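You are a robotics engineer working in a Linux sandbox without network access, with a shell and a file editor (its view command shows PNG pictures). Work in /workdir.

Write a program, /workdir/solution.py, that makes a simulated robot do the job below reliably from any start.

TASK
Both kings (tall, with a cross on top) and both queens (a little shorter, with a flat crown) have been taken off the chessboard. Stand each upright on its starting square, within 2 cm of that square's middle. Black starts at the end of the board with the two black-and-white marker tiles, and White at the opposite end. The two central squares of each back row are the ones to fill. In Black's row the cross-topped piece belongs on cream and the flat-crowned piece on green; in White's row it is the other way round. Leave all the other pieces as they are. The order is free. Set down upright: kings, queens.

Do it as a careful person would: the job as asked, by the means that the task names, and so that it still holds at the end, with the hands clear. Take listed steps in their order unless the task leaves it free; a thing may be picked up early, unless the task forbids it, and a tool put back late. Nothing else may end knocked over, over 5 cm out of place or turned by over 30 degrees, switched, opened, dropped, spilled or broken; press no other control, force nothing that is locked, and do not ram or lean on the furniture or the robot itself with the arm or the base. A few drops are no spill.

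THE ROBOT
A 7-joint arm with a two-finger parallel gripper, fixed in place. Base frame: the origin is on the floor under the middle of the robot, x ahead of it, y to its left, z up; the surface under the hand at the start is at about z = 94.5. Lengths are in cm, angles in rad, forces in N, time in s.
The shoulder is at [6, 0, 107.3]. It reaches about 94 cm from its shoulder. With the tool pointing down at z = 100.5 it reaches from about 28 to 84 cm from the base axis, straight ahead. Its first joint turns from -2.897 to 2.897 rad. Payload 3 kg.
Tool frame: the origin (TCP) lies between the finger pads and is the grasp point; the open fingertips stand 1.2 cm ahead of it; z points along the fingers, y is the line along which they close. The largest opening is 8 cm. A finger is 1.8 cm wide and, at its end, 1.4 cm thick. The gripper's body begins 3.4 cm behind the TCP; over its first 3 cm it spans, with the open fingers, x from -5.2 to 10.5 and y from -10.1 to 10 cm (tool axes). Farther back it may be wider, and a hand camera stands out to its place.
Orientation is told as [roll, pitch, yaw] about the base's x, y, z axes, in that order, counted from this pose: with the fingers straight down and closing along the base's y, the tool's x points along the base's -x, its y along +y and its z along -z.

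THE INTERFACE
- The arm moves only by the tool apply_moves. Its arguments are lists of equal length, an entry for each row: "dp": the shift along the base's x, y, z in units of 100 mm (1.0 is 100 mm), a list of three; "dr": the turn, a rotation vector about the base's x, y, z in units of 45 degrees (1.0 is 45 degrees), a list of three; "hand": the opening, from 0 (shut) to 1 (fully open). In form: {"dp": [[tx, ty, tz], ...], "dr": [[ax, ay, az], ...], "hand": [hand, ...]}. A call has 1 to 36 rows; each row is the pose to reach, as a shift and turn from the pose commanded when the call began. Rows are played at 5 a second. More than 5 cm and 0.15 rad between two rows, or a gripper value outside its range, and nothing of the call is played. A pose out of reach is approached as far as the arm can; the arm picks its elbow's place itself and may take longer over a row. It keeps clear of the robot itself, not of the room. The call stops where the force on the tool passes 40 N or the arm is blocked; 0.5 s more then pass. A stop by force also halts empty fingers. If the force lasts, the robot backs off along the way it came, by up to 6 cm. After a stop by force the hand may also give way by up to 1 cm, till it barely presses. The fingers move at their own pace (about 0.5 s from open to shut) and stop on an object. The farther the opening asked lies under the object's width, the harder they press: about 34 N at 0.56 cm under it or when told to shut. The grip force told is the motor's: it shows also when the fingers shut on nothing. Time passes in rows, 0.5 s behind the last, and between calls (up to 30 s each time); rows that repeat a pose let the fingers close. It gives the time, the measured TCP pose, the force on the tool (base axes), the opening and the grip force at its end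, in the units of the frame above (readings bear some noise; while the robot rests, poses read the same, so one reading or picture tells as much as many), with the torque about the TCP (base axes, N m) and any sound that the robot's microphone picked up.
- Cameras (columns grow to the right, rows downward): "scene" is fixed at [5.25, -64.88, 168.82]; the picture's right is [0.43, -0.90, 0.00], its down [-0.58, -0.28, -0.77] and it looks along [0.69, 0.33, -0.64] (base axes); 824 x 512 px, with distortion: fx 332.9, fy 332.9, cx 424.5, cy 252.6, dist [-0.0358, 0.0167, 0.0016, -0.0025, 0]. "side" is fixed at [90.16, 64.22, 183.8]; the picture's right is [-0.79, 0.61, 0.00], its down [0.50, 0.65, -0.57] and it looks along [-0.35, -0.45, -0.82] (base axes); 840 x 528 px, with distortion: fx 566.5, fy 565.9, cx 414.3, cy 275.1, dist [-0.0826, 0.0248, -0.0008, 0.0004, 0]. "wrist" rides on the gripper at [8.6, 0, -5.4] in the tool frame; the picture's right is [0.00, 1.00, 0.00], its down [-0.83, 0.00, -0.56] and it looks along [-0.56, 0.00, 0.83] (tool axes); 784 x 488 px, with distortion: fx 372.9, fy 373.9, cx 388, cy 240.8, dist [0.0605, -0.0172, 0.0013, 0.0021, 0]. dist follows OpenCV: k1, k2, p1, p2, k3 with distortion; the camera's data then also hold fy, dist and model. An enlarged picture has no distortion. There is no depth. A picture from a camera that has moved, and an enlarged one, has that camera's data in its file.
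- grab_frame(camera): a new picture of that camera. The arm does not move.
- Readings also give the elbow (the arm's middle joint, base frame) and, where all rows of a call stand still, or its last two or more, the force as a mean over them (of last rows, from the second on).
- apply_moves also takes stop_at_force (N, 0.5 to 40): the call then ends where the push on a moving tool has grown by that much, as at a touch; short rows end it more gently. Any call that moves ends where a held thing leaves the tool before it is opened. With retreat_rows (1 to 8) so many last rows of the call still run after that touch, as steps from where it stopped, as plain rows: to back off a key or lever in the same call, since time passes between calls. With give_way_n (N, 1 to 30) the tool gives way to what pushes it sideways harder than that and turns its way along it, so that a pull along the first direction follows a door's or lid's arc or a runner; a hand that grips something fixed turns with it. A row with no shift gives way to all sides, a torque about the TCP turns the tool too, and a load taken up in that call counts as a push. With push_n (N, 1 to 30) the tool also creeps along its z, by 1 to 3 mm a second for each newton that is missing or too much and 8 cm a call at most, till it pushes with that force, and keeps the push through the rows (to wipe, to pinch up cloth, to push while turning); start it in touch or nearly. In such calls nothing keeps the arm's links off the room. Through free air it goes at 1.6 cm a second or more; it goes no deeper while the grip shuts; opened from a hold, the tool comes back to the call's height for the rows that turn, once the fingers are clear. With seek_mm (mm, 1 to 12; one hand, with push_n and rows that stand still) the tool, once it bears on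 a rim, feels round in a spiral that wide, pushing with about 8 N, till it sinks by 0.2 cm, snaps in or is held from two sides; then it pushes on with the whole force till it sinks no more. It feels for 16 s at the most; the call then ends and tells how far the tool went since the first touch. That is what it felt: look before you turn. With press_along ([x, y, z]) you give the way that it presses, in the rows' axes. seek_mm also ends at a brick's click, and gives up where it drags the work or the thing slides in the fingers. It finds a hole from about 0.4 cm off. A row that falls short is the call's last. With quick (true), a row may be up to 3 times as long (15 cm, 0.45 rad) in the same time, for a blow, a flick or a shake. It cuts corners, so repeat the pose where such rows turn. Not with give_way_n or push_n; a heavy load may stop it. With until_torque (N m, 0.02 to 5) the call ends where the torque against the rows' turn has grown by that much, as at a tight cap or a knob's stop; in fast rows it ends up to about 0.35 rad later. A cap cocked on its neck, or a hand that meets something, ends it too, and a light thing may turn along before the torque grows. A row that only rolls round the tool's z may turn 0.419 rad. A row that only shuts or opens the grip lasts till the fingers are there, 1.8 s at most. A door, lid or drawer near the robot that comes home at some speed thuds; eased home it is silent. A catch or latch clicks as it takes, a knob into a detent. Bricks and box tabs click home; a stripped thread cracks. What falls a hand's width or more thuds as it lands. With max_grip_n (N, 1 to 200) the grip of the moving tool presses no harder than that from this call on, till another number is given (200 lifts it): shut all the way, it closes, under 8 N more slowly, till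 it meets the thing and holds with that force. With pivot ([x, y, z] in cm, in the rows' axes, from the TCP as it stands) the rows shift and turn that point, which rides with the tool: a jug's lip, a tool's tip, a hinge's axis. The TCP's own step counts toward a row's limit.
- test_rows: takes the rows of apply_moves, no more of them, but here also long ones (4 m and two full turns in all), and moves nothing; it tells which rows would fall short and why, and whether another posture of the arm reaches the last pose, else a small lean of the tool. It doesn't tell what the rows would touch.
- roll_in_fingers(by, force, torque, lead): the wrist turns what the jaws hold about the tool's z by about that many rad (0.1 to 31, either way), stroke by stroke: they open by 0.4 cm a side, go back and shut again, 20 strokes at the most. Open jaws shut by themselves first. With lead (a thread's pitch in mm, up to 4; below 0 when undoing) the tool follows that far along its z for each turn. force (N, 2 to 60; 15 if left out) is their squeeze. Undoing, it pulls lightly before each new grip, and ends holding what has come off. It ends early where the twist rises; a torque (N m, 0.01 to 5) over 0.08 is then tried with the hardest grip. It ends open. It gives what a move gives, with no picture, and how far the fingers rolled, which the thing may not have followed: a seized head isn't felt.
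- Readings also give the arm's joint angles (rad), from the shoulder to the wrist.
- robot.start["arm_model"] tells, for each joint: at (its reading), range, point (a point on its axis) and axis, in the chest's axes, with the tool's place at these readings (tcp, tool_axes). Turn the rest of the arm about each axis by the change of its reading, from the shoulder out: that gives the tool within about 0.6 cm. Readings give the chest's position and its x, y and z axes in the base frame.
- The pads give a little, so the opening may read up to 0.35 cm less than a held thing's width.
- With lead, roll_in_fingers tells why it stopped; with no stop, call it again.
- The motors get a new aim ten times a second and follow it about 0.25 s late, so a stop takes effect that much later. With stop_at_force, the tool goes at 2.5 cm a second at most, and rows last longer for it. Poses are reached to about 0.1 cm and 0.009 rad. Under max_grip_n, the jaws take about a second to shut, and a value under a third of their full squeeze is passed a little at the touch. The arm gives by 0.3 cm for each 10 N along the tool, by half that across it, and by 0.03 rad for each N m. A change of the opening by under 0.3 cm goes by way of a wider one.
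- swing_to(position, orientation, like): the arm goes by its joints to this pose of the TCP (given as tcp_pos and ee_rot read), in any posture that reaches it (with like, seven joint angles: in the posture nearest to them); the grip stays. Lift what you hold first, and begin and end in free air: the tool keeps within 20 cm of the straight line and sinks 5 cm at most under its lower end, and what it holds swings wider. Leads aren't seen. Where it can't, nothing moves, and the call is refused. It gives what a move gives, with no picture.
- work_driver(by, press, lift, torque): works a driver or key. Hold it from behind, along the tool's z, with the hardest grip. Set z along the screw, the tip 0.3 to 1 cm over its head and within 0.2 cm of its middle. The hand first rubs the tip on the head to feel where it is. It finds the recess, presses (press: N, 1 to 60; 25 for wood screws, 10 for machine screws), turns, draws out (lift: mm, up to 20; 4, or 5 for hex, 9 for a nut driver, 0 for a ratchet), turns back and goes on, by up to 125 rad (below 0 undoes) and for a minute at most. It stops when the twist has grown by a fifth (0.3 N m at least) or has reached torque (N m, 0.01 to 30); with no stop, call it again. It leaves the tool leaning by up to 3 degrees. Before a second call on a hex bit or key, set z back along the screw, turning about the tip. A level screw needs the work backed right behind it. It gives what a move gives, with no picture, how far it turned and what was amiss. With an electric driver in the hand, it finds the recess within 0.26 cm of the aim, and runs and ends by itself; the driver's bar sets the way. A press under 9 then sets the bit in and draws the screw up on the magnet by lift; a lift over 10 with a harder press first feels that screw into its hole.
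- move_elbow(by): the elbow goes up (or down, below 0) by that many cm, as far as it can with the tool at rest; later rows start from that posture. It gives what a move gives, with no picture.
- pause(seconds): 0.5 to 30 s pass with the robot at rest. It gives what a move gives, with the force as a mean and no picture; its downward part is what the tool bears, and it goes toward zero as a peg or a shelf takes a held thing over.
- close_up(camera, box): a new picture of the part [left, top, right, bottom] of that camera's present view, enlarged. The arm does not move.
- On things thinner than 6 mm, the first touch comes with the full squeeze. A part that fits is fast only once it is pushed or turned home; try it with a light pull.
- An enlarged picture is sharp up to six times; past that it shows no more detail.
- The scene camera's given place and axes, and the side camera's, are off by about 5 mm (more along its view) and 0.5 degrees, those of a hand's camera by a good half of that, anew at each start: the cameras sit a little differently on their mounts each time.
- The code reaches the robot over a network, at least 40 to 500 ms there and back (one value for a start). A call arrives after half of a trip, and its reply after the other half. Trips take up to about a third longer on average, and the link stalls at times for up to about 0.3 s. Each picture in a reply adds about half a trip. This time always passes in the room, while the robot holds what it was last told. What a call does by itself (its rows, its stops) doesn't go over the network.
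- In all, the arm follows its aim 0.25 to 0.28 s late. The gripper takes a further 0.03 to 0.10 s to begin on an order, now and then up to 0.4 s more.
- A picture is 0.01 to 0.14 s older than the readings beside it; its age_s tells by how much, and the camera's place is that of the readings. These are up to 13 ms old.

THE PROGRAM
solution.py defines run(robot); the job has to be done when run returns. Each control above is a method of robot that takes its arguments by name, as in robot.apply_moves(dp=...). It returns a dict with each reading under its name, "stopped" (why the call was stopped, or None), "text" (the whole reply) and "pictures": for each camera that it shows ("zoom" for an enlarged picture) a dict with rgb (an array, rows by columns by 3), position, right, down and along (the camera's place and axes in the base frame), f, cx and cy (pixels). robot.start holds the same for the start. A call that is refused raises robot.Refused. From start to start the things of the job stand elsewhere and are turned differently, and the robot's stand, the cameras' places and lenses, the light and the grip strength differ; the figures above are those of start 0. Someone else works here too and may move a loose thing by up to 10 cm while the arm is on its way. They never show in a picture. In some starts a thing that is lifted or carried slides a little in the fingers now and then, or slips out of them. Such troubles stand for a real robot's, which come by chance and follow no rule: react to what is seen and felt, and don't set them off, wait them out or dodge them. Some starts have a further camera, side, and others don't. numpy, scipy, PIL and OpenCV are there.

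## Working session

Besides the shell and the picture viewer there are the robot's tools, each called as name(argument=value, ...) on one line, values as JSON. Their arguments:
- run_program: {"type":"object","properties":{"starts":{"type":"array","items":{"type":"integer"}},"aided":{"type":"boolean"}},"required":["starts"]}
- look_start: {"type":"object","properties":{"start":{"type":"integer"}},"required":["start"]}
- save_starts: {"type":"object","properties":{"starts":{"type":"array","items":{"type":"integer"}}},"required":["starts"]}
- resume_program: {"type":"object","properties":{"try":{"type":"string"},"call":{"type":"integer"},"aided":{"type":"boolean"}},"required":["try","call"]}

Start 0 reads:
time: 0.0
tcp_pos: [27.59, 31.42, 129.24]
ee_rot: [0.0, 0.0, 0.0]
wrist_force: [-0.9, 0.0, 0.3]
torque: [0.01, 0.03, 0.0]
gripper_width: 8.0
finger_force: 0.1
joint angles: [0.822, -0.518, 0.103, 2.011, 0.051, 1.646, 0.915]
elbow: [-0.18, -5.9, 138.62]
chest position: [-0.01, 0.01, 107.3]
chest axes: [[1.0, 0.0, 0.0], [0.0, 1.0, 0.0], [0.0, 0.0, 1.0]]
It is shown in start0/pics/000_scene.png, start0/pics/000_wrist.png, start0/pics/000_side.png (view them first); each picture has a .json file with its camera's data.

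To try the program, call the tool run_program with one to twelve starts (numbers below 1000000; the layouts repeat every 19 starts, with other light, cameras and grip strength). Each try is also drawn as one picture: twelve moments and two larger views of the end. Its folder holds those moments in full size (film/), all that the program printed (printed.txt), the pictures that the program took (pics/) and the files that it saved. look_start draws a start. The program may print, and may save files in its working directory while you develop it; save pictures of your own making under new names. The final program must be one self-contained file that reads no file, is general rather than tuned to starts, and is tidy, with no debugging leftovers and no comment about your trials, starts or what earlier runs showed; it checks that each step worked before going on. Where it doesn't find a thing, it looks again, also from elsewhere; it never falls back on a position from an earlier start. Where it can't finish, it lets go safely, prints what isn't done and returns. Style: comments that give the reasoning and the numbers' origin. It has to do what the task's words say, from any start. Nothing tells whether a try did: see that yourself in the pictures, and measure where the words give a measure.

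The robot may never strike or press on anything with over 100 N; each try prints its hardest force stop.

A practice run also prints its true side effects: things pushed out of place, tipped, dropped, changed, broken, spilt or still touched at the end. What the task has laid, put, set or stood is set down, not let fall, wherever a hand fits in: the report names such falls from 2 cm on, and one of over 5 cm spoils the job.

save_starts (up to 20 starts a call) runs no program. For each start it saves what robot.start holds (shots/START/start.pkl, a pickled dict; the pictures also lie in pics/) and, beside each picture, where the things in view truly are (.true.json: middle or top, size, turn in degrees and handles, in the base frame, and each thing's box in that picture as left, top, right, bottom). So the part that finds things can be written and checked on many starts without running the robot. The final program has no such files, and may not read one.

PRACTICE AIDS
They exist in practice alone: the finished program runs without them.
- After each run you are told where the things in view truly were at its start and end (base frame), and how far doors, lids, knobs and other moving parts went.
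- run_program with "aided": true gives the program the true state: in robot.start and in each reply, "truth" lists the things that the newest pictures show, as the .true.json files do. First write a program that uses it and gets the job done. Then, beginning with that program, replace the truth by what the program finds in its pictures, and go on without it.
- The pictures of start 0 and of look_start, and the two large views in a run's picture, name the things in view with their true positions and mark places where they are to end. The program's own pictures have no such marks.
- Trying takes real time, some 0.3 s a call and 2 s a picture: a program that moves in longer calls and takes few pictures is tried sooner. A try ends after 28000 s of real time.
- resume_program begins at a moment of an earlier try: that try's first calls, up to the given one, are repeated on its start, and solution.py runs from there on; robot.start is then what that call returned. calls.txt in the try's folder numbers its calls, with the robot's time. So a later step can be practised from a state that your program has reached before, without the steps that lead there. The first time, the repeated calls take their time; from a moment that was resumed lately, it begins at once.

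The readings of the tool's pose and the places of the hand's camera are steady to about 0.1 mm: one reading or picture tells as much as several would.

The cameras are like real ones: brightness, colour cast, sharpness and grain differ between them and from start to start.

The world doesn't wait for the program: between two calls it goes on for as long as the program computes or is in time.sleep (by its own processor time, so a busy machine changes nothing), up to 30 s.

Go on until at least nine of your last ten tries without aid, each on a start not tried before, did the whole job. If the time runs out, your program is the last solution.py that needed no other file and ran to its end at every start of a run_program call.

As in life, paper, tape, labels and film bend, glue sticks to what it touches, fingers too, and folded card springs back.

```bash
cd /workdir; ls -laR . | head -50; nproc; free -g; python3 -c "import cv2, numpy, scipy; print(cv2.__version__, numpy.__version__, scipy.__version__)"; pip list 2>/dev/null
```

```text
.:
total 16
drwxr-xr-x  4 agent agent 4096 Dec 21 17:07 .
drwxr-xr-x 22 root  root  4096 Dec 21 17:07 ..
drwxr-xr-x  2 agent agent 4096 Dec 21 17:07 pics
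drwxr-xr-x  3 agent agent 4096 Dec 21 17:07 start0

./pics:
total 8
drwxr-xr-x 2 agent agent 4096 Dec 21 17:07 .
drwxr-xr-x 4 agent agent 4096 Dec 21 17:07 ..

./start0:
total 12
drwxr-xr-x 3 agent agent 4096 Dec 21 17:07 .
drwxr-xr-x 4 agent agent 4096 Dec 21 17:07 ..
drwxr-xr-x 2 agent agent 4096 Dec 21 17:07 pics

./start0/pics:
total 1620
drwxr-xr-x 2 agent agent   4096 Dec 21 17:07 .
drwxr-xr-x 3 agent agent   4096 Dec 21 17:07 ..
-rw-r--r-- 1 agent agent    274 Jan  1  1970 000_scene.json
-rw-r--r-- 1 agent agent 542751 Jan  1  1970 000_scene.png
-rw-r--r-- 1 agent agent    274 Jan  1  1970 000_side.json
-rw-r--r-- 1 agent agent 611044 Jan  1  1970 000_side.png
-rw-r--r-- 1 agent agent    267 Jan  1  1970 000_wrist.json
-rw-r--r-- 1 agent agent 475855 Jan  1  1970 000_wrist.png
2
               total        used        free      shared  buff/cache   available
Mem:               3           0           3           0           0           3
Swap:              0           0           0
4.12.0 2.3.5 1.16.1
```

View /workdir/start0/pics/000_scene.png

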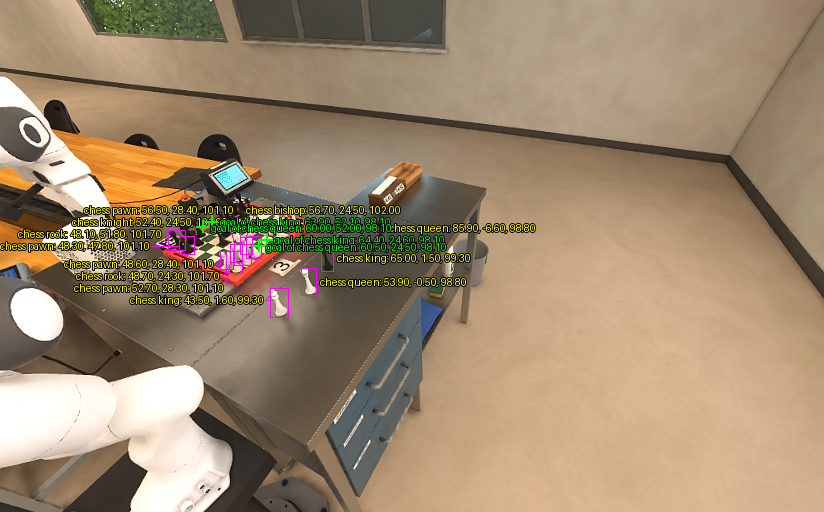

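View /workdir/start0/pics/000_wrist.png

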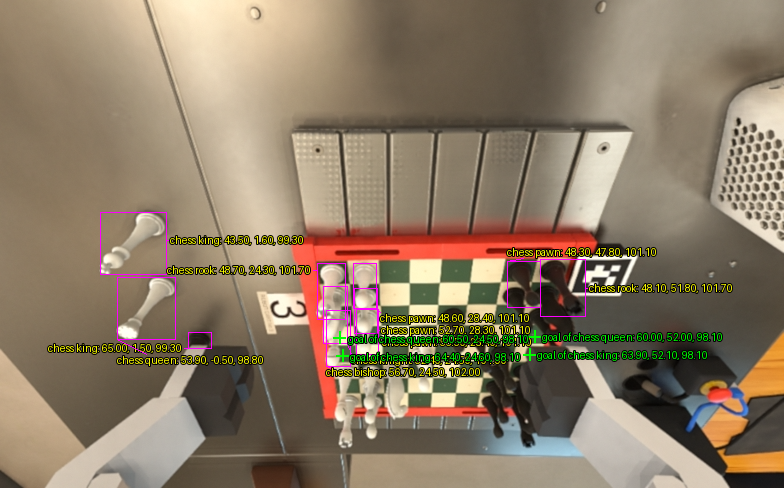

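View /workdir/start0/pics/000_side.png

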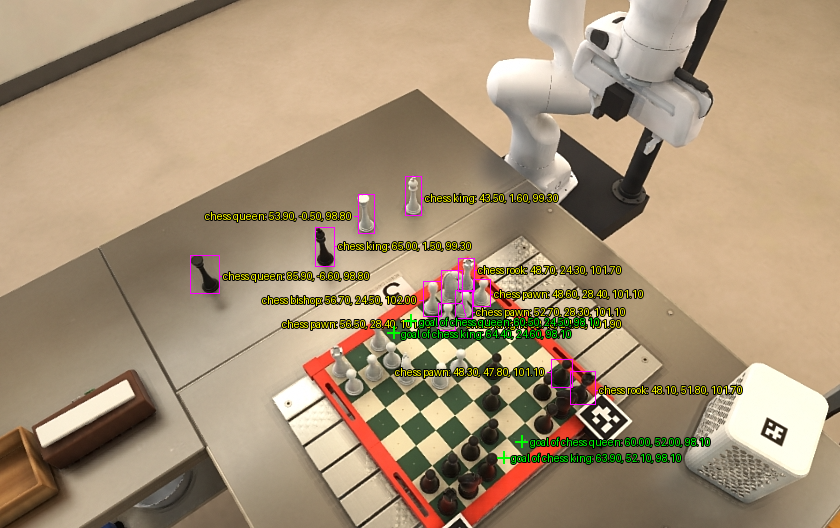

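save_starts(starts=[0,1,2,3,4,5,6,7,8,9,10,11,12,13,14,15,16,17,18])

```text
shots/0: start.pkl, pics/000_scene.true.json, pics/000_wrist.true.json, pics/000_side.true.json
shots/1: start.pkl, pics/000_scene.true.json, pics/000_wrist.true.json, pics/000_side.true.json
shots/2: start.pkl, pics/000_scene.true.json, pics/000_wrist.true.json, pics/000_side.true.json
shots/3: start.pkl, pics/000_scene.true.json, pics/000_wrist.true.json, pics/000_side.true.json
shots/4: start.pkl, pics/000_scene.true.json, pics/000_wrist.true.json, pics/000_side.true.json
shots/5: start.pkl, pics/000_scene.true.json, pics/000_wrist.true.json, pics/000_side.true.json
shots/6: start.pkl, pics/000_scene.true.json, pics/000_wrist.true.json, pics/000_side.true.json
shots/7: start.pkl, pics/000_scene.true.json, pics/000_wrist.true.json, pics/000_side.true.json
shots/8: start.pkl, pics/000_scene.true.json, pics/000_wrist.true.json, pics/000_side.true.json
shots/9: start.pkl, pics/000_scene.true.json, pics/000_wrist.true.json, pics/000_side.true.json
shots/10: start.pkl, pics/000_scene.true.json, pics/000_wrist.true.json, pics/000_side.true.json
shots/11: start.pkl, pics/000_scene.true.json, pics/000_wrist.true.json, pics/000_side.true.json
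shots/12: start.pkl, pics/000_scene.true.json, pics/000_wrist.true.json, pics/000_side.true.json
shots/13: start.pkl, pics/000_scene.true.json, pics/000_wrist.true.json, pics/000_side.true.json
shots/14: start.pkl, pics/000_scene.true.json, pics/000_wrist.true.json, pics/000_side.true.json
shots/15: start.pkl, pics/000_scene.true.json, pics/000_wrist.true.json, pics/000_side.true.json
shots/16: start.pkl, pics/000_scene.true.json, pics/000_wrist.true.json, pics/000_side.true.json
shots/17: start.pkl, pics/000_scene.true.json, pics/000_wrist.true.json, pics/000_side.true.json
shots/18: start.pkl, pics/000_scene.true.json, pics/000_wrist.true.json, pics/000_side.true.json
```

```bash
cd /workdir; cat start0/pics/*.json; ls -R shots | head -30; python3 --version; python3 -c "import torch" ; python3 -c "import sklearn"; python3 -c "import matplotlib"; python3 -c "import numba"; which gcc g++ cc
```

```text
{"position": [5.25, -64.88, 168.82], "right": [0.4315, -0.9021, 0.0], "down": [-0.5783, -0.2766, -0.7675], "along": [0.6924, 0.3311, -0.641], "f": 332.9, "cx": 424.5, "cy": 252.6, "fy": 332.9, "dist": [-0.0358, 0.0167, 0.0016, -0.0025, 0], "model": "radial", "age_s": 0.037}{"position": [90.16, 64.22, 183.8], "right": [-0.7938, 0.6082, 0.0], "down": [0.5006, 0.6533, -0.5679], "along": [-0.3454, -0.4508, -0.8231], "f": 566.5, "cx": 414.3, "cy": 275.1, "fy": 565.9, "dist": [-0.0826, 0.0248, -0.0008, 0.0004, 0], "model": "radial", "age_s": 0.035}{"position": [18.96, 31.4, 134.64], "right": [0.0008, 1.0, 0.0016], "down": [0.8264, -0.0015, 0.563], "along": [0.563, 0.0008, -0.8264], "f": 372.9, "cx": 388.0, "cy": 240.8, "fy": 373.9, "dist": [0.0605, -0.0172, 0.0013, 0.0021, 0], "model": "radial", "age_s": 0.04}shots:
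0
1
10
11
12
13
14
15
16
17
18
2
3
4
5
6
7
8
9

shots/0:
pics
start.pkl

shots/0/pics:
000_scene.json
000_scene.png
000_scene.true.json
000_side.json
Python 3.13.15Traceback (most recent call last):
  File "<string>", line 1, in <module>
    import torch
ModuleNotFoundError: No module named 'torch'
Traceback (most recent call last):
  File "<string>", line 1, in <module>
    import sklearn
ModuleNotFoundError: No module named 'sklearn'
Traceback (most recent call last):
  File "<string>", line 1, in <module>
    import matplotlib
ModuleNotFoundError: No module named 'matplotlib'
Traceback (most recent call last):
  File "<string>", line 1, in <module>
    import numba
ModuleNotFoundError: No module named 'numba'
which: no gcc in (/usr/local/sbin:/usr/local/bin:/usr/sbin:/usr/bin:/sbin:/bin)
which: no g++ in (/usr/local/sbin:/usr/local/bin:/usr/sbin:/usr/bin:/sbin:/bin)
which: no cc in (/usr/local/sbin:/usr/local/bin:/usr/sbin:/usr/bin:/sbin:/bin)
```

```bash
cd /workdir; python3 -c "
import pickle,numpy as np
s=pickle.load(open('shots/0/start.pkl','rb'))
for k,v in s.items():
    if k=='pictures':
        for c,p in v.items(): print(c,{a:(b if a!='rgb' else b.shape) for a,b in p.items()})
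    else: print(k,repr(v))
"; cat shots/0/pics/000_side.true.json
```

```text
stopped None
text 'time: 0.0\ntcp_pos: [27.59, 31.42, 129.24]\nee_rot: [0.0, 0.0, 0.0]\nwrist_force: [-0.9, 0.0, 0.3]\ntorque: [0.01, 0.03, 0.0]\ngripper_width: 8.0\nfinger_force: 0.1\njoint angles: [0.822, -0.518, 0.103, 2.011, 0.051, 1.646, 0.915]\nelbow: [-0.18, -5.9, 138.62]\nchest position: [-0.01, 0.01, 107.3]\nchest axes: [[1.0, 0.0, 0.0], [0.0, 1.0, 0.0], [0.0, 0.0, 1.0]]'
time 0.0
tcp_pos [27.59, 31.42, 129.24]
ee_rot [0.0, 0.0, 0.0]
wrist_force [-0.9, 0.0, 0.3]
torque [0.01, 0.03, 0.0]
gripper_width 8.0
finger_force 0.1
joint angles [0.822, -0.518, 0.103, 2.011, 0.051, 1.646, 0.915]
elbow [-0.18, -5.9, 138.62]
chest position [-0.01, 0.01, 107.3]
chest axes [[1.0, 0.0, 0.0], [0.0, 1.0, 0.0], [0.0, 0.0, 1.0]]
scene {'position': array([  5.25, -64.88, 168.82]), 'right': array([ 0.4315, -0.9021,  0.    ]), 'down': array([-0.5783, -0.2766, -0.7675]), 'along': array([ 0.6924,  0.3311, -0.641 ]), 'f': 332.9, 'cx': 424.5, 'cy': 252.6, 'fy': 332.9, 'dist': array([-0.0358,  0.0167,  0.0016, -0.0025,  0.    ]), 'model': 'radial', 'age_s': 0.037, 'rgb': (512, 824, 3)}
wrist {'position': array([ 18.96,  31.4 , 134.64]), 'right': array([8.0e-04, 1.0e+00, 1.6e-03]), 'down': array([ 0.8264, -0.0015,  0.563 ]), 'along': array([ 5.630e-01,  8.000e-04, -8.264e-01]), 'f': 372.9, 'cx': 388.0, 'cy': 240.8, 'fy': 373.9, 'dist': array([ 0.0605, -0.0172,  0.0013,  0.0021,  0.    ]), 'model': 'radial', 'age_s': 0.04, 'rgb': (488, 784, 3)}
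side {'position': array([ 90.16,  64.22, 183.8 ]), 'right': array([-0.7938,  0.6082,  0.    ]), 'down': array([ 0.5006,  0.6533, -0.5679]), 'along': array([-0.3454, -0.4508, -0.8231]), 'f': 566.5, 'cx': 414.3, 'cy': 275.1, 'fy': 565.9, 'dist': array([-0.0826,  0.0248, -0.0008,  0.0004,  0.    ]), 'model': 'radial', 'age_s': 0.035, 'rgb': (528, 840, 3)}
arm_model {'at': [0.82205, -0.51784, 0.10245, 2.01079, 0.05079, 1.64619, 0.91508], 'range': [[-2.86234, 2.86234], [-1.72788, 1.72788], [-2.86234, 2.86234], [0.10472, 3.03687], [-2.86234, 2.86234], [-0.57596, 3.12414], [-3.64774, 2.07694]], 'point': [[6.0, 0.0, 0.0], [6.0, 0.0, 0.0], [-4.65, -11.46, 27.46], [-0.41, -5.66, 31.52], [22.23, 24.45, 42.63], [22.23, 24.45, 42.63], [27.59, 31.42, 31.93]], 'axis': [[0.0, 0.0, 1.0], [-0.7326, 0.6807, 0.0], [-0.337, -0.3626, 0.8689], [-0.7892, 0.6121, -0.0506], [0.6081, 0.7903, 0.0754], [-0.7926, 0.6098, 0.0001], [0.0, 0.0001, -1.0]], 'slides': [False, False, False, False, False, False, False], 'tcp': [27.59, 31.42, 21.93], 'tool_axes': [[-1.0, 0.0001, 0.0], [0.0001, 1.0, 0.0001], [0.0, 0.0001, -1.0]]}
{"time_s": 0.0, "things": [{"name": "chess king", "centre": [65.0, 1.5, 99.3], "size": [3.2, 3.2, 9.7], "yaw": 122.0, "tilt": 0, "foot_top_z": [94.5, 104.2], "box": [315, 227, 334, 266]}, {"name": "square e8", "top": [63.9, 52.1, 98.1], "size": [3.3, 3.3], "yaw": 1.0}, {"name": "chess queen", "centre": [85.9, -6.6, 98.8], "size": [3.2, 3.2, 8.6], "yaw": -3.0, "tilt": 0, "foot_top_z": [94.5, 103.1], "box": [190, 255, 219, 293]}, {"name": "square d8", "top": [60.0, 52.0, 98.1], "size": [3.3, 3.3], "yaw": 1.0}, {"name": "chess king", "centre": [43.5, 1.6, 99.3], "size": [3.2, 3.2, 9.7], "yaw": 5.0, "tilt": 0, "foot_top_z": [94.5, 104.2], "box": [405, 176, 421, 215]}, {"name": "square e1",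 "top": [64.4, 24.6, 98.1], "size": [3.3, 3.3], "yaw": 1.0}, {"name": "chess queen", "centre": [53.9, -0.5, 98.8], "size": [3.2, 3.2, 8.6], "yaw": 154.0, "tilt": 0, "foot_top_z": [94.5, 103.1], "box": [358, 194, 374, 233]}, {"name": "square d1", "top": [60.5, 24.5, 98.1], "size": [3.3, 3.3], "yaw": 1.0}, {"name": "chess rook", "centre": [48.7, 24.3, 101.7], "size": [3.0, 3.0, 7.1], "yaw": -118.0, "tilt": 0, "foot_top_z": [98.1, 105.2], "box": [458, 258, 474, 291]}, {"name": "chess pawn", "centre": [48.6, 28.4, 101.1], "size": [3.0, 2.9, 6.0], "yaw": -74.0, "tilt": 0, "foot_top_z": [98.1, 104.1], "box": [473, 279, 490, 306]}, {"name": "chess knight", "centre": [52.4, 24.5, 101.9], "size": [3.5, 3.0, 7.7], "yaw": 150.0, "tilt": 0, "foot_top_z": [98.1, 105.8], "box": [441, 270, 462, 303]}, {"name": "chess pawn", "centre": [52.7, 28.3, 101.1], "size": [3.0, 2.9, 6.0], "yaw": -176.0, "tilt": 0, "foot_top_z": [98.1, 104.1], "box": [455, 290, 472, 318]}, {"name": "chess pawn", "centre": [48.3, 47.8, 101.1], "size": [3.0, 2.9, 6.0], "yaw": -16.0, "tilt": 0, "foot_top_z": [98.1, 104.1], "box": [551, 359, 572, 387]}, {"name": "chess rook", "centre": [48.1, 51.8, 101.7], "size": [3.0, 3.0, 7.1], "yaw": 90.0, "tilt": 0, "foot_top_z": [98.1, 105.2], "box": [570, 371, 595, 404]}, {"name": "chess bishop", "centre": [56.7, 24.5, 102.0], "size": [3.0, 3.0, 7.9], "yaw": -179.0, "tilt": 0, "foot_top_z": [98.1, 106.0], "box": [423, 281, 441, 316]}, {"name": "chess pawn", "centre": [56.5, 28.4, 101.1], "size": [3.0, 2.9, 6.0], "yaw": -2.0, "tilt": 0, "foot_top_z": [98.1, 104.1], "box": [438, 303, 455, 330]}]}
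```

```bash
cd /workdir; cat > summ.py <<'E'
import pickle,json,sys,glob,os
for i in sorted(int(d) for d in os.listdir('shots')):
    s=pickle.load(open(f'shots/{i}/start.pkl','rb'))
    print('==',i,s['tcp_pos'],s['ee_rot'],s['chest position'],list(s['pictures']), [ (p['rgb'].shape[:2],p['f']) for p in s['pictures'].values()], s['pictures']['scene']['position'])
    seen={}
    for f in glob.glob(f'shots/{i}/pics/*.true.json'):
        for t in json.load(open(f))['things']:
            key=(t['name'],tuple(t.get('centre',t.get('top'))))
            seen[key]=t
    for k,t in sorted(seen.items()):
        if any(w in k[0] for w in ('king','queen','square')) or 'chess' not in k[0]:
            print('  ',k,t['size'],t.get('yaw'),t.get('tilt'),t.get('foot_top_z'))
E
python3 summ.py
```

```text
== 0 [27.59, 31.42, 129.24] [0.0, 0.0, 0.0] [-0.01, 0.01, 107.3] ['scene', 'wrist', 'side'] [((512, 824), 332.9), ((488, 784), 372.9), ((528, 840), 566.5)] [  5.25 -64.88 168.82]
   ('chess king', (43.5, 1.6, 99.3)) [3.2, 3.2, 9.7] 5.0 0 [94.5, 104.2]
   ('chess king', (65.0, 1.5, 99.3)) [3.2, 3.2, 9.7] 122.0 0 [94.5, 104.2]
   ('chess queen', (53.9, -0.5, 98.8)) [3.2, 3.2, 8.6] 154.0 0 [94.5, 103.1]
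   ('chess queen', (85.9, -6.6, 98.8)) [3.2, 3.2, 8.6] -3.0 0 [94.5, 103.1]
   ('square d1', (60.5, 24.5, 98.1)) [3.3, 3.3] 1.0 None None
   ('square d8', (60.0, 52.0, 98.1)) [3.3, 3.3] 1.0 None None
   ('square e1', (64.4, 24.6, 98.1)) [3.3, 3.3] 1.0 None None
   ('square e8', (63.9, 52.1, 98.1)) [3.3, 3.3] 1.0 None None
== 1 [41.32, 12.18, 123.04] [0.0, 0.0, 0.0] [0.01, -0.0, 107.3] ['scene', 'wrist', 'side'] [((512, 824), 365.6), ((488, 784), 372.9), ((528, 840), 608.4)] [  5.11 -64.7  168.89]
   ('chess king', (68.4, 1.8, 99.3)) [3.2, 3.2, 9.7] 110.0 0 [94.5, 104.2]
   ('chess king', (96.2, -7.1, 99.3)) [3.2, 3.2, 9.7] 94.0 0 [94.5, 104.2]
   ('chess queen', (32.9, -6.2, 98.8)) [3.2, 3.2, 8.6] 88.0 0 [94.5, 103.1]
   ('chess queen', (79.3, -0.8, 98.8)) [3.2, 3.2, 8.6] 68.0 0 [94.5, 103.1]
   ('square d1', (52.2, 25.2, 98.1)) [3.3, 3.3] 1.0 None None
   ('square d8', (51.7, 52.7, 98.1)) [3.3, 3.3] 1.0 None None
   ('square e1', (56.1, 25.3, 98.1)) [3.3, 3.3] 1.0 None None
   ('square e8', (55.6, 52.8, 98.1)) [3.3, 3.3] 1.0 None None
== 2 [31.06, 22.95, 120.45] [0.0, 0.0, 0.0] [0.01, -0.0, 107.29] ['scene', 'wrist', 'side'] [((512, 824), 441.7), ((488, 784), 372.9), ((528, 840), 670.9)] [  5.17 -49.79 152.82]
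   ('chess king', (59.0, -21.8, 99.3)) [3.2, 3.2, 9.7] -81.0 0 [94.5, 104.2]
   ('chess king', (99.6, 3.6, 99.3)) [3.2, 3.2, 9.7] -89.0 0 [94.5, 104.2]
   ('chess queen', (61.6, -16.1, 98.8)) [3.2, 3.2, 8.6] -173.0 0 [94.5, 103.1]
   ('chess queen', (92.5, 4.5, 98.8)) [3.2, 3.2, 8.6] -35.0 0 [94.5, 103.1]
   ('square d1', (45.9, 15.2, 98.1)) [3.3, 3.3] 1.0 None None
   ('square d8', (45.4, 42.7, 98.1)) [3.3, 3.3] 1.0 None None
   ('square e1', (49.8, 15.3, 98.1)) [3.3, 3.3] 1.0 None None
   ('square e8', (49.3, 42.8, 98.1)) [3.3, 3.3] 1.0 None None
== 3 [48.76, -19.48, 129.28] [0.0, 0.0, 0.0] [-0.01, -0.03, 107.29] ['scene', 'wrist', 'side'] [((512, 824), 344.3), ((488, 784), 372.9), ((528, 840), 676.2)] [  5.14  49.75 152.84]
   ('chess king', (65.8, 4.2, 99.3)) [3.2, 3.2, 9.7] -89.0 0 [94.5, 104.2]
   ('chess king', (75.5, -7.0, 99.3)) [3.2, 3.2, 9.7] 91.0 0 [94.5, 104.2]
   ('chess queen', (35.3, -14.7, 98.8)) [3.2, 3.2, 8.6] -142.0 0 [94.5, 103.1]
   ('chess queen', (67.8, -17.1, 98.8)) [3.2, 3.2, 8.6] 123.0 0 [94.5, 103.1]
   ('square d1', (46.7, 20.2, 98.1)) [3.3, 3.3] 1.0 None None
   ('square d8', (46.2, 47.7, 98.1)) [3.3, 3.3] 1.0 None None
   ('square e1', (50.6, 20.3, 98.1)) [3.3, 3.3] 1.0 None None
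   ('square e8', (50.1, 47.8, 98.1)) [3.3, 3.3] 1.0 None None
== 4 [41.72, 1.82, 118.52] [0.0, 0.0, 0.0] [0.01, -0.01, 107.3] ['scene', 'wrist', 'side'] [((512, 824), 342.9), ((488, 784), 372.9), ((528, 840), 676.2)] [ 22.16 -64.82 152.79]
   ('chess king', (32.5, -27.3, 99.3)) [3.2, 3.2, 9.7] 130.0 0 [94.5, 104.2]
   ('chess king', (65.9, -59.0, 99.3)) [3.2, 3.2, 9.7] 161.0 0 [94.5, 104.2]
   ('chess queen', (15.3, -32.0, 98.8)) [3.2, 3.2, 8.6] -67.0 0 [94.5, 103.1]
   ('chess queen', (61.3, -68.9, 98.8)) [3.2, 3.2, 8.6] 48.0 0 [94.5, 103.1]
   ('square d1', (58.4, -36.9, 98.1)) [3.3, 3.3] -44.0 None None
   ('square d8', (77.5, -17.1, 98.1)) [3.3, 3.3] -44.0 None None
   ('square e1', (61.2, -39.6, 98.1)) [3.3, 3.3] -44.0 None None
   ('square e8', (80.3, -19.8, 98.1)) [3.3, 3.3] -44.0 None None
== 5 [51.41, -15.1, 122.09] [0.0, 0.0, 0.0] [0.01, -0.0, 107.32] ['scene', 'wrist', 'side'] [((512, 824), 446.3), ((488, 784), 372.9), ((528, 840), 663.5)] [ 39.96 -64.85 168.73]
   ('chess king', (24.2, -36.9, 99.3)) [3.2, 3.2, 9.7] -65.0 0 [94.5, 104.2]
   ('chess king', (57.1, -63.8, 99.3)) [3.2, 3.2, 9.7] 147.0 0 [94.5, 104.2]
   ('chess queen', (29.8, -28.9, 98.8)) [3.2, 3.2, 8.6] -137.0 0 [94.5, 103.1]
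   ('chess queen', (68.7, -54.3, 98.8)) [3.2, 3.2, 8.6] 59.0 0 [94.5, 103.1]
   ('square d1', (59.6, -31.0, 98.1)) [3.3, 3.3] -44.0 None None
   ('square d8', (78.7, -11.3, 98.1)) [3.3, 3.3] -44.0 None None
   ('square e1', (62.4, -33.7, 98.1)) [3.3, 3.3] -44.0 None None
   ('square e8', (81.5, -14.0, 98.1)) [3.3, 3.3] -44.0 None None
== 6 [46.56, -22.72, 128.94] [0.0, 0.0, 0.0] [0.01, -0.01, 107.3] ['scene', 'wrist', 'side'] [((512, 824), 338.5), ((488, 784), 372.9), ((528, 840), 567.2)] [  5.26  64.82 168.88]
   ('chess king', (82.0, -10.2, 99.3)) [3.2, 3.2, 9.7] 141.0 0 [94.5, 104.2]
   ('chess king', (85.8, -2.9, 99.3)) [3.2, 3.2, 9.7] 93.0 0 [94.5, 104.2]
   ('chess queen', (55.0, -5.0, 98.8)) [3.2, 3.2, 8.6] 0.0 0 [94.5, 103.1]
   ('chess queen', (91.5, -3.8, 98.8)) [3.2, 3.2, 8.6] -90.0 0 [94.5, 103.1]
   ('square d1', (58.1, 10.2, 98.1)) [3.3, 3.3] 1.0 None None
   ('square d8', (57.6, 37.7, 98.1)) [3.3, 3.3] 1.0 None None
   ('square e1', (62.0, 10.3, 98.1)) [3.3, 3.3] 1.0 None None
   ('square e8', (61.5, 37.8, 98.1)) [3.3, 3.3] 1.0 None None
== 7 [36.07, 25.55, 122.16] [0.0, 0.0, 0.0] [0.01, -0.02, 107.28] ['scene', 'wrist', 'side'] [((512, 824), 406.2), ((488, 784), 372.9), ((528, 840), 597.7)] [  5.26 -64.85 168.85]
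   ('chess king', (41.4, 1.8, 99.3)) [3.2, 3.2, 9.7] -99.0 0 [94.5, 104.2]
   ('chess king', (97.0, -2.3, 99.3)) [3.2, 3.2, 9.7] -60.0 0 [94.5, 104.2]
   ('chess queen', (28.0, 12.3, 98.8)) [3.2, 3.2, 8.6] -106.0 0 [94.5, 103.1]
   ('chess queen', (74.0, 10.0, 98.8)) [3.2, 3.2, 8.6] 0.0 0 [94.5, 103.1]
   ('square d1', (51.1, 25.2, 98.1)) [3.3, 3.3] 1.0 None None
   ('square d8', (50.6, 52.7, 98.1)) [3.3, 3.3] 1.0 None None
   ('square e1', (55.0, 25.3, 98.1)) [3.3, 3.3] 1.0 None None
   ('square e8', (54.5, 52.8, 98.1)) [3.3, 3.3] 1.0 None None
== 8 [39.26, 2.81, 123.26] [0.0, 0.0, 0.002] [0.0, -0.01, 107.28] ['scene', 'wrist', 'side'] [((512, 824), 377.3), ((488, 784), 372.9), ((528, 840), 516.2)] [  5.19 -64.81 152.81]
   ('chess king', (52.2, -52.9, 99.3)) [3.2, 3.2, 9.7] 144.0 0 [94.5, 104.2]
   ('chess king', (61.3, -60.3, 99.3)) [3.2, 3.2, 9.7] 56.0 0 [94.5, 104.2]
   ('chess queen', (24.0, -48.4, 98.8)) [3.2, 3.2, 8.6] -28.0 0 [94.5, 103.1]
   ('chess queen', (70.9, -61.1, 98.8)) [3.2, 3.2, 8.6] 131.0 0 [94.5, 103.1]
   ('square d1', (53.2, -24.5, 98.1)) [3.3, 3.3] -44.0 None None
   ('square d8', (72.3, -4.8, 98.1)) [3.3, 3.3] -44.0 None None
   ('square e1', (56.0, -27.3, 98.1)) [3.3, 3.3] -44.0 None None
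   ('square e8', (75.1, -7.5, 98.1)) [3.3, 3.3] -44.0 None None
== 9 [49.83, 22.96, 129.13] [0.0, 0.0, 0.0] [0.01, -0.01, 107.3] ['scene', 'wrist', 'side'] [((512, 824), 371.7), ((488, 784), 372.9), ((528, 840), 615.5)] [  5.13 -49.7  168.92]
   ('chess king', (55.7, 2.8, 99.3)) [3.2, 3.2, 9.7] 95.0 0 [94.5, 104.2]
   ('chess king', (91.1, -9.4, 99.3)) [3.2, 3.2, 9.7] -177.0 0 [94.5, 104.2]
   ('chess queen', (52.4, -6.7, 98.8)) [3.2, 3.2, 8.6] 157.0 0 [94.5, 103.1]
   ('chess queen', (59.2, -2.8, 98.8)) [3.2, 3.2, 8.6] -66.0 0 [94.5, 103.1]
   ('square d1', (49.4, 15.2, 98.1)) [3.3, 3.3] 1.0 None None
   ('square d8', (48.9, 42.7, 98.1)) [3.3, 3.3] 1.0 None None
   ('square e1', (53.3, 15.3, 98.1)) [3.3, 3.3] 1.0 None None
   ('square e8', (52.8, 42.8, 98.1)) [3.3, 3.3] 1.0 None None
== 10 [51.42, -13.57, 124.07] [0.0, 0.0, 0.0] [0.02, 0.01, 107.31] ['scene', 'wrist', 'side'] [((512, 824), 365.1), ((488, 784), 372.9), ((528, 840), 536.8)] [  5.28 -64.8  168.95]
   ('chess king', (62.0, -7.0, 99.3)) [3.2, 3.2, 9.7] -176.0 0 [94.5, 104.2]
   ('chess king', (75.0, -7.1, 99.3)) [3.2, 3.2, 9.7] 36.0 0 [94.5, 104.2]
   ('chess queen', (48.2, -5.8, 98.8)) [3.2, 3.2, 8.6] -150.0 0 [94.5, 103.1]
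   ('chess queen', (79.0, -0.3, 98.8)) [3.2, 3.2, 8.6] 91.0 0 [94.5, 103.1]
   ('square d1', (50.2, 15.2, 98.1)) [3.3, 3.3] 1.0 None None
   ('square d8', (49.7, 42.7, 98.1)) [3.3, 3.3] 1.0 None None
   ('square e1', (54.1, 15.3, 98.1)) [3.3, 3.3] 1.0 None None
   ('square e8', (53.6, 42.8, 98.1)) [3.3, 3.3] 1.0 None None
== 11 [42.9, 5.15, 125.48] [0.0, 0.0, 0.0] [-0.02, 0.01, 107.3] ['scene', 'wrist', 'side'] [((512, 824), 403.5), ((488, 784), 372.9), ((528, 840), 640.4)] [ 22.01  64.75 168.8 ]
   ('chess king', (77.4, 9.5, 99.3)) [3.2, 3.2, 9.7] 175.0 0 [94.5, 104.2]
   ('chess king', (83.8, -2.6, 99.3)) [3.2, 3.2, 9.7] -89.0 0 [94.5, 104.2]
   ('chess queen', (53.7, 0.7, 98.8)) [3.2, 3.2, 8.6] -92.0 0 [94.5, 103.1]
   ('chess queen', (81.0, -14.8, 98.8)) [3.2, 3.2, 8.6] -10.0 0 [94.5, 103.1]
   ('square d1', (69.9, 20.2, 98.1)) [3.3, 3.3] 1.0 None None
   ('square d8', (69.4, 47.7, 98.1)) [3.3, 3.3] 1.0 None None
   ('square e1', (73.8, 20.3, 98.1)) [3.3, 3.3] 1.0 None None
   ('square e8', (73.3, 47.8, 98.1)) [3.3, 3.3] 1.0 None None
== 12 [39.41, -18.51, 124.29] [0.0, 0.0, 0.0] [-0.0, 0.01, 107.29] ['scene', 'wrist', 'side'] [((512, 824), 285.6), ((488, 784), 372.9), ((528, 840), 650.0)] [ 22.27  64.9  152.85]
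   ('chess king', (56.6, -13.4, 99.3)) [3.2, 3.2, 9.7] 61.0 0 [94.5, 104.2]
   ('chess king', (92.3, -3.0, 99.3)) [3.2, 3.2, 9.7] 64.0 0 [94.5, 104.2]
   ('chess queen', (37.8, -6.1, 98.8)) [3.2, 3.2, 8.6] -177.0 0 [94.5, 103.1]
   ('chess queen', (74.0, 10.0, 98.8)) [3.2, 3.2, 8.6] 0.0 0 [94.5, 103.1]
   ('square d1', (52.9, 25.2, 98.1)) [3.3, 3.3] 1.0 None None
   ('square d8', (52.4, 52.7, 98.1)) [3.3, 3.3] 1.0 None None
   ('square e1', (56.8, 25.3, 98.1)) [3.3, 3.3] 1.0 None None
   ('square e8', (56.3, 52.8, 98.1)) [3.3, 3.3] 1.0 None NoneTraceback (most recent call last):
  File "/workdir/summ.py", line 12, in <module>
    print('  ',k,t['size'],t.get('yaw'),t.get('tilt'),t.get('foot_top_z'))
                 ~^^^^^^^^
KeyError: 'size'
```

```bash
cd /workdir; sed -i "s/t\['size'\]/t.get('size')/" summ.py; python3 summ.py | sed -n '/== 12/,$p'; cat > sheet.py <<'E'
import sys,cv2,numpy as np
def sheet(files,out,cols,w=None):
    ims=[cv2.imread(f) for f in files]
    H=max(i.shape[0] for i in ims);W=max(i.shape[1] for i in ims)
    rows=(len(ims)+cols-1)//cols
    S=np.zeros((rows*H,cols*W,3),np.uint8)
    for k,(i,f) in enumerate(zip(ims,files)):
        r,c=divmod(k,cols);S[r*H:r*H+i.shape[0],c*W:c*W+i.shape[1]]=i
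        cv2.putText(S,f[-34:],(c*W+5,r*H+20),0,0.6,(0,255,255),2)
    if w: S=cv2.resize(S,(w,int(S.shape[0]*w/S.shape[1])),interpolation=cv2.INTER_AREA)
    cv2.imwrite(out,S)
if __name__=='__main__':
    sheet(sys.argv[3:],sys.argv[1],int(sys.argv[2]))
E
mkdir -p v; python3 sheet.py v/a.png 2 shots/{1,2,3,4,5,6}/pics/000_side.png;  python3 sheet.py v/b.png 2 shots/{1,2,3,4,5,6}/pics/000_scene.png
```

```text
== 12 [39.41, -18.51, 124.29] [0.0, 0.0, 0.0] [-0.0, 0.01, 107.29] ['scene', 'wrist', 'side'] [((512, 824), 285.6), ((488, 784), 372.9), ((528, 840), 650.0)] [ 22.27  64.9  152.85]
   ('chess king', (56.6, -13.4, 99.3)) [3.2, 3.2, 9.7] 61.0 0 [94.5, 104.2]
   ('chess king', (92.3, -3.0, 99.3)) [3.2, 3.2, 9.7] 64.0 0 [94.5, 104.2]
   ('chess queen', (37.8, -6.1, 98.8)) [3.2, 3.2, 8.6] -177.0 0 [94.5, 103.1]
   ('chess queen', (74.0, 10.0, 98.8)) [3.2, 3.2, 8.6] 0.0 0 [94.5, 103.1]
   ('square d1', (52.9, 25.2, 98.1)) [3.3, 3.3] 1.0 None None
   ('square d8', (52.4, 52.7, 98.1)) [3.3, 3.3] 1.0 None None
   ('square e1', (56.8, 25.3, 98.1)) [3.3, 3.3] 1.0 None None
   ('square e8', (56.3, 52.8, 98.1)) [3.3, 3.3] 1.0 None None
   ('top drawer', (49.2, -13.6, 80.8)) None None None None
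== 13 [44.82, -1.2, 125.39] [0.0, 0.0, 0.0] [-0.02, 0.0, 107.3] ['scene', 'wrist', 'side'] [((512, 824), 371.4), ((488, 784), 372.9), ((528, 840), 475.5)] [  5.23  64.8  152.88]
   ('chess king', (74.6, 2.2, 99.3)) [3.2, 3.2, 9.7] 126.0 0 [94.5, 104.2]
   ('chess king', (98.1, -5.5, 99.3)) [3.2, 3.2, 9.7] 155.0 0 [94.5, 104.2]
   ('chess queen', (51.1, 6.4, 98.8)) [3.2, 3.2, 8.6] 0.0 0 [94.5, 103.1]
   ('chess queen', (54.4, -0.1, 98.8)) [3.2, 3.2, 8.6] 91.0 0 [94.5, 103.1]
   ('square d1', (72.1, 25.2, 98.1)) [3.3, 3.3] 1.0 None None
   ('square d8', (71.6, 52.7, 98.1)) [3.3, 3.3] 1.0 None None
   ('square e1', (76.0, 25.3, 98.1)) [3.3, 3.3] 1.0 None None
   ('square e8', (75.5, 52.8, 98.1)) [3.3, 3.3] 1.0 None None
== 14 [26.14, 30.18, 125.5] [0.0, 0.0, 0.0] [0.01, 0.01, 107.3] ['scene', 'wrist', 'side'] [((512, 824), 383.9), ((488, 784), 372.9), ((528, 840), 662.6)] [ 39.91  64.77 168.79]
   ('chess king', (65.9, -19.9, 99.3)) [3.2, 3.2, 9.7] 12.0 0 [94.5, 104.2]
   ('chess king', (82.4, -1.1, 99.3)) [3.2, 3.2, 9.7] 97.0 0 [94.5, 104.2]
   ('chess queen', (39.8, -12.8, 98.8)) [3.2, 3.2, 8.6] 90.0 0 [94.5, 103.1]
   ('chess queen', (91.3, 2.1, 98.8)) [3.2, 3.2, 8.6] -173.0 0 [94.5, 103.1]
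   ('square d1', (51.6, 15.2, 98.1)) [3.3, 3.3] 1.0 None None
   ('square d8', (51.1, 42.7, 98.1)) [3.3, 3.3] 1.0 None None
   ('square e1', (55.5, 15.3, 98.1)) [3.3, 3.3] 1.0 None None
   ('square e8', (55.0, 42.8, 98.1)) [3.3, 3.3] 1.0 None None
== 15 [53.06, 17.76, 122.19] [-0.001, 0.0, 0.0] [-0.01, 0.01, 107.31] ['scene', 'wrist', 'side'] [((512, 824), 337.3), ((488, 784), 372.9), ((528, 840), 631.3)] [ 22.29 -64.9  152.87]
   ('chess king', (71.4, 28.6, 99.3)) [3.2, 3.2, 9.7] -76.0 0 [94.5, 104.2]
   ('chess king', (76.2, 6.2, 99.3)) [3.2, 3.2, 9.7] -1.0 0 [94.5, 104.2]
   ('chess queen', (72.9, 1.3, 98.8)) [3.2, 3.2, 8.6] -42.0 0 [94.5, 103.1]
   ('chess queen', (91.9, -21.2, 98.8)) [3.2, 3.2, 8.6] 135.0 0 [94.5, 103.1]
   ('clock lever', (45.3, 21.3, 100.5)) None None None None
   ('clock reset key', (48.0, 25.5, 97.9)) None None None None
   ('clock start key', (49.6, 24.0, 97.9)) None None None None
   ('square d1', (79.1, -30.0, 98.1)) [3.3, 3.3] 136.0 None None
   ('square d8', (60.0, -49.7, 98.1)) [3.3, 3.3] 136.0 None None
   ('square e1', (76.3, -27.2, 98.1)) [3.3, 3.3] 136.0 None None
   ('square e8', (57.2, -47.0, 98.1)) [3.3, 3.3] 136.0 None None
   ('wooden tray', (32.0, 33.8, 97.0)) [17.0, 11.5, 5.0] 135.0 0 [94.5, 99.5]
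== 16 [40.78, -23.07, 120.2] [0.0, 0.0, 0.0] [-0.0, -0.02, 107.29] ['scene', 'wrist', 'side'] [((512, 824), 405.3), ((488, 784), 372.9), ((528, 840), 647.6)] [ 39.92  64.75 152.81]
   ('chess king', (62.0, 0.0, 99.3)) [3.2, 3.2, 9.7] 0.0 0 [94.5, 104.2]
   ('chess king', (67.9, -5.7, 99.3)) [3.2, 3.2, 9.7] -52.0 0 [94.5, 104.2]
   ('chess queen', (44.9, -19.0, 98.8)) [3.2, 3.2, 8.6] -43.0 0 [94.5, 103.1]
   ('chess queen', (80.2, 2.0, 98.8)) [3.2, 3.2, 8.6] 89.0 0 [94.5, 103.1]
   ('square d1', (45.3, 15.2, 98.1)) [3.3, 3.3] 1.0 None None
   ('square d8', (44.8, 42.7, 98.1)) [3.3, 3.3] 1.0 None None
   ('square e1', (49.2, 15.3, 98.1)) [3.3, 3.3] 1.0 None None
   ('square e8', (48.7, 42.8, 98.1)) [3.3, 3.3] 1.0 None None
== 17 [47.93, 13.76, 127.93] [0.0, 0.0, 0.0] [-0.0, -0.01, 107.3] ['scene', 'wrist', 'side'] [((512, 824), 341.8), ((488, 784), 372.9), ((528, 840), 640.8)] [ 22.04 -49.72 168.83]
   ('chess king', (56.0, -12.6, 99.3)) [3.2, 3.2, 9.7] 179.0 0 [94.5, 104.2]
   ('chess king', (89.4, -10.1, 99.3)) [3.2, 3.2, 9.7] -89.0 0 [94.5, 104.2]
   ('chess queen', (49.8, 3.9, 98.8)) [3.2, 3.2, 8.6] -74.0 0 [94.5, 103.1]
   ('chess queen', (83.5, -20.6, 98.8)) [3.2, 3.2, 8.6] -45.0 0 [94.5, 103.1]
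   ('square d1', (55.2, 15.2, 98.1)) [3.3, 3.3] 1.0 None None
   ('square d8', (54.7, 42.7, 98.1)) [3.3, 3.3] 1.0 None None
   ('square e1', (59.1, 15.3, 98.1)) [3.3, 3.3] 1.0 None None
   ('square e8', (58.6, 42.8, 98.1)) [3.3, 3.3] 1.0 None None
== 18 [42.5, 34.96, 121.65] [0.0, 0.0, 0.0] [0.0, -0.02, 107.31] ['scene', 'wrist', 'side'] [((512, 824), 437.1), ((488, 784), 372.9), ((528, 840), 668.4)] [ 22.1  -49.73 152.84]
   ('chess king', (69.8, -4.7, 99.3)) [3.2, 3.2, 9.7] 81.0 0 [94.5, 104.2]
   ('chess king', (89.8, 10.9, 99.3)) [3.2, 3.2, 9.7] 0.0 0 [94.5, 104.2]
   ('chess queen', (40.6, 9.8, 98.8)) [3.2, 3.2, 8.6] 160.0 0 [94.5, 103.1]
   ('chess queen', (95.6, 4.8, 98.8)) [3.2, 3.2, 8.6] -145.0 0 [94.5, 103.1]
   ('square d1', (61.3, 29.0, 98.1)) [3.3, 3.3] 1.0 None None
   ('square d8', (60.9, 56.5, 98.1)) [3.3, 3.3] 1.0 None None
   ('square e1', (65.3, 29.1, 98.1)) [3.3, 3.3] 1.0 None None
   ('square e8', (64.8, 56.6, 98.1)) [3.3, 3.3] 1.0 None None
```

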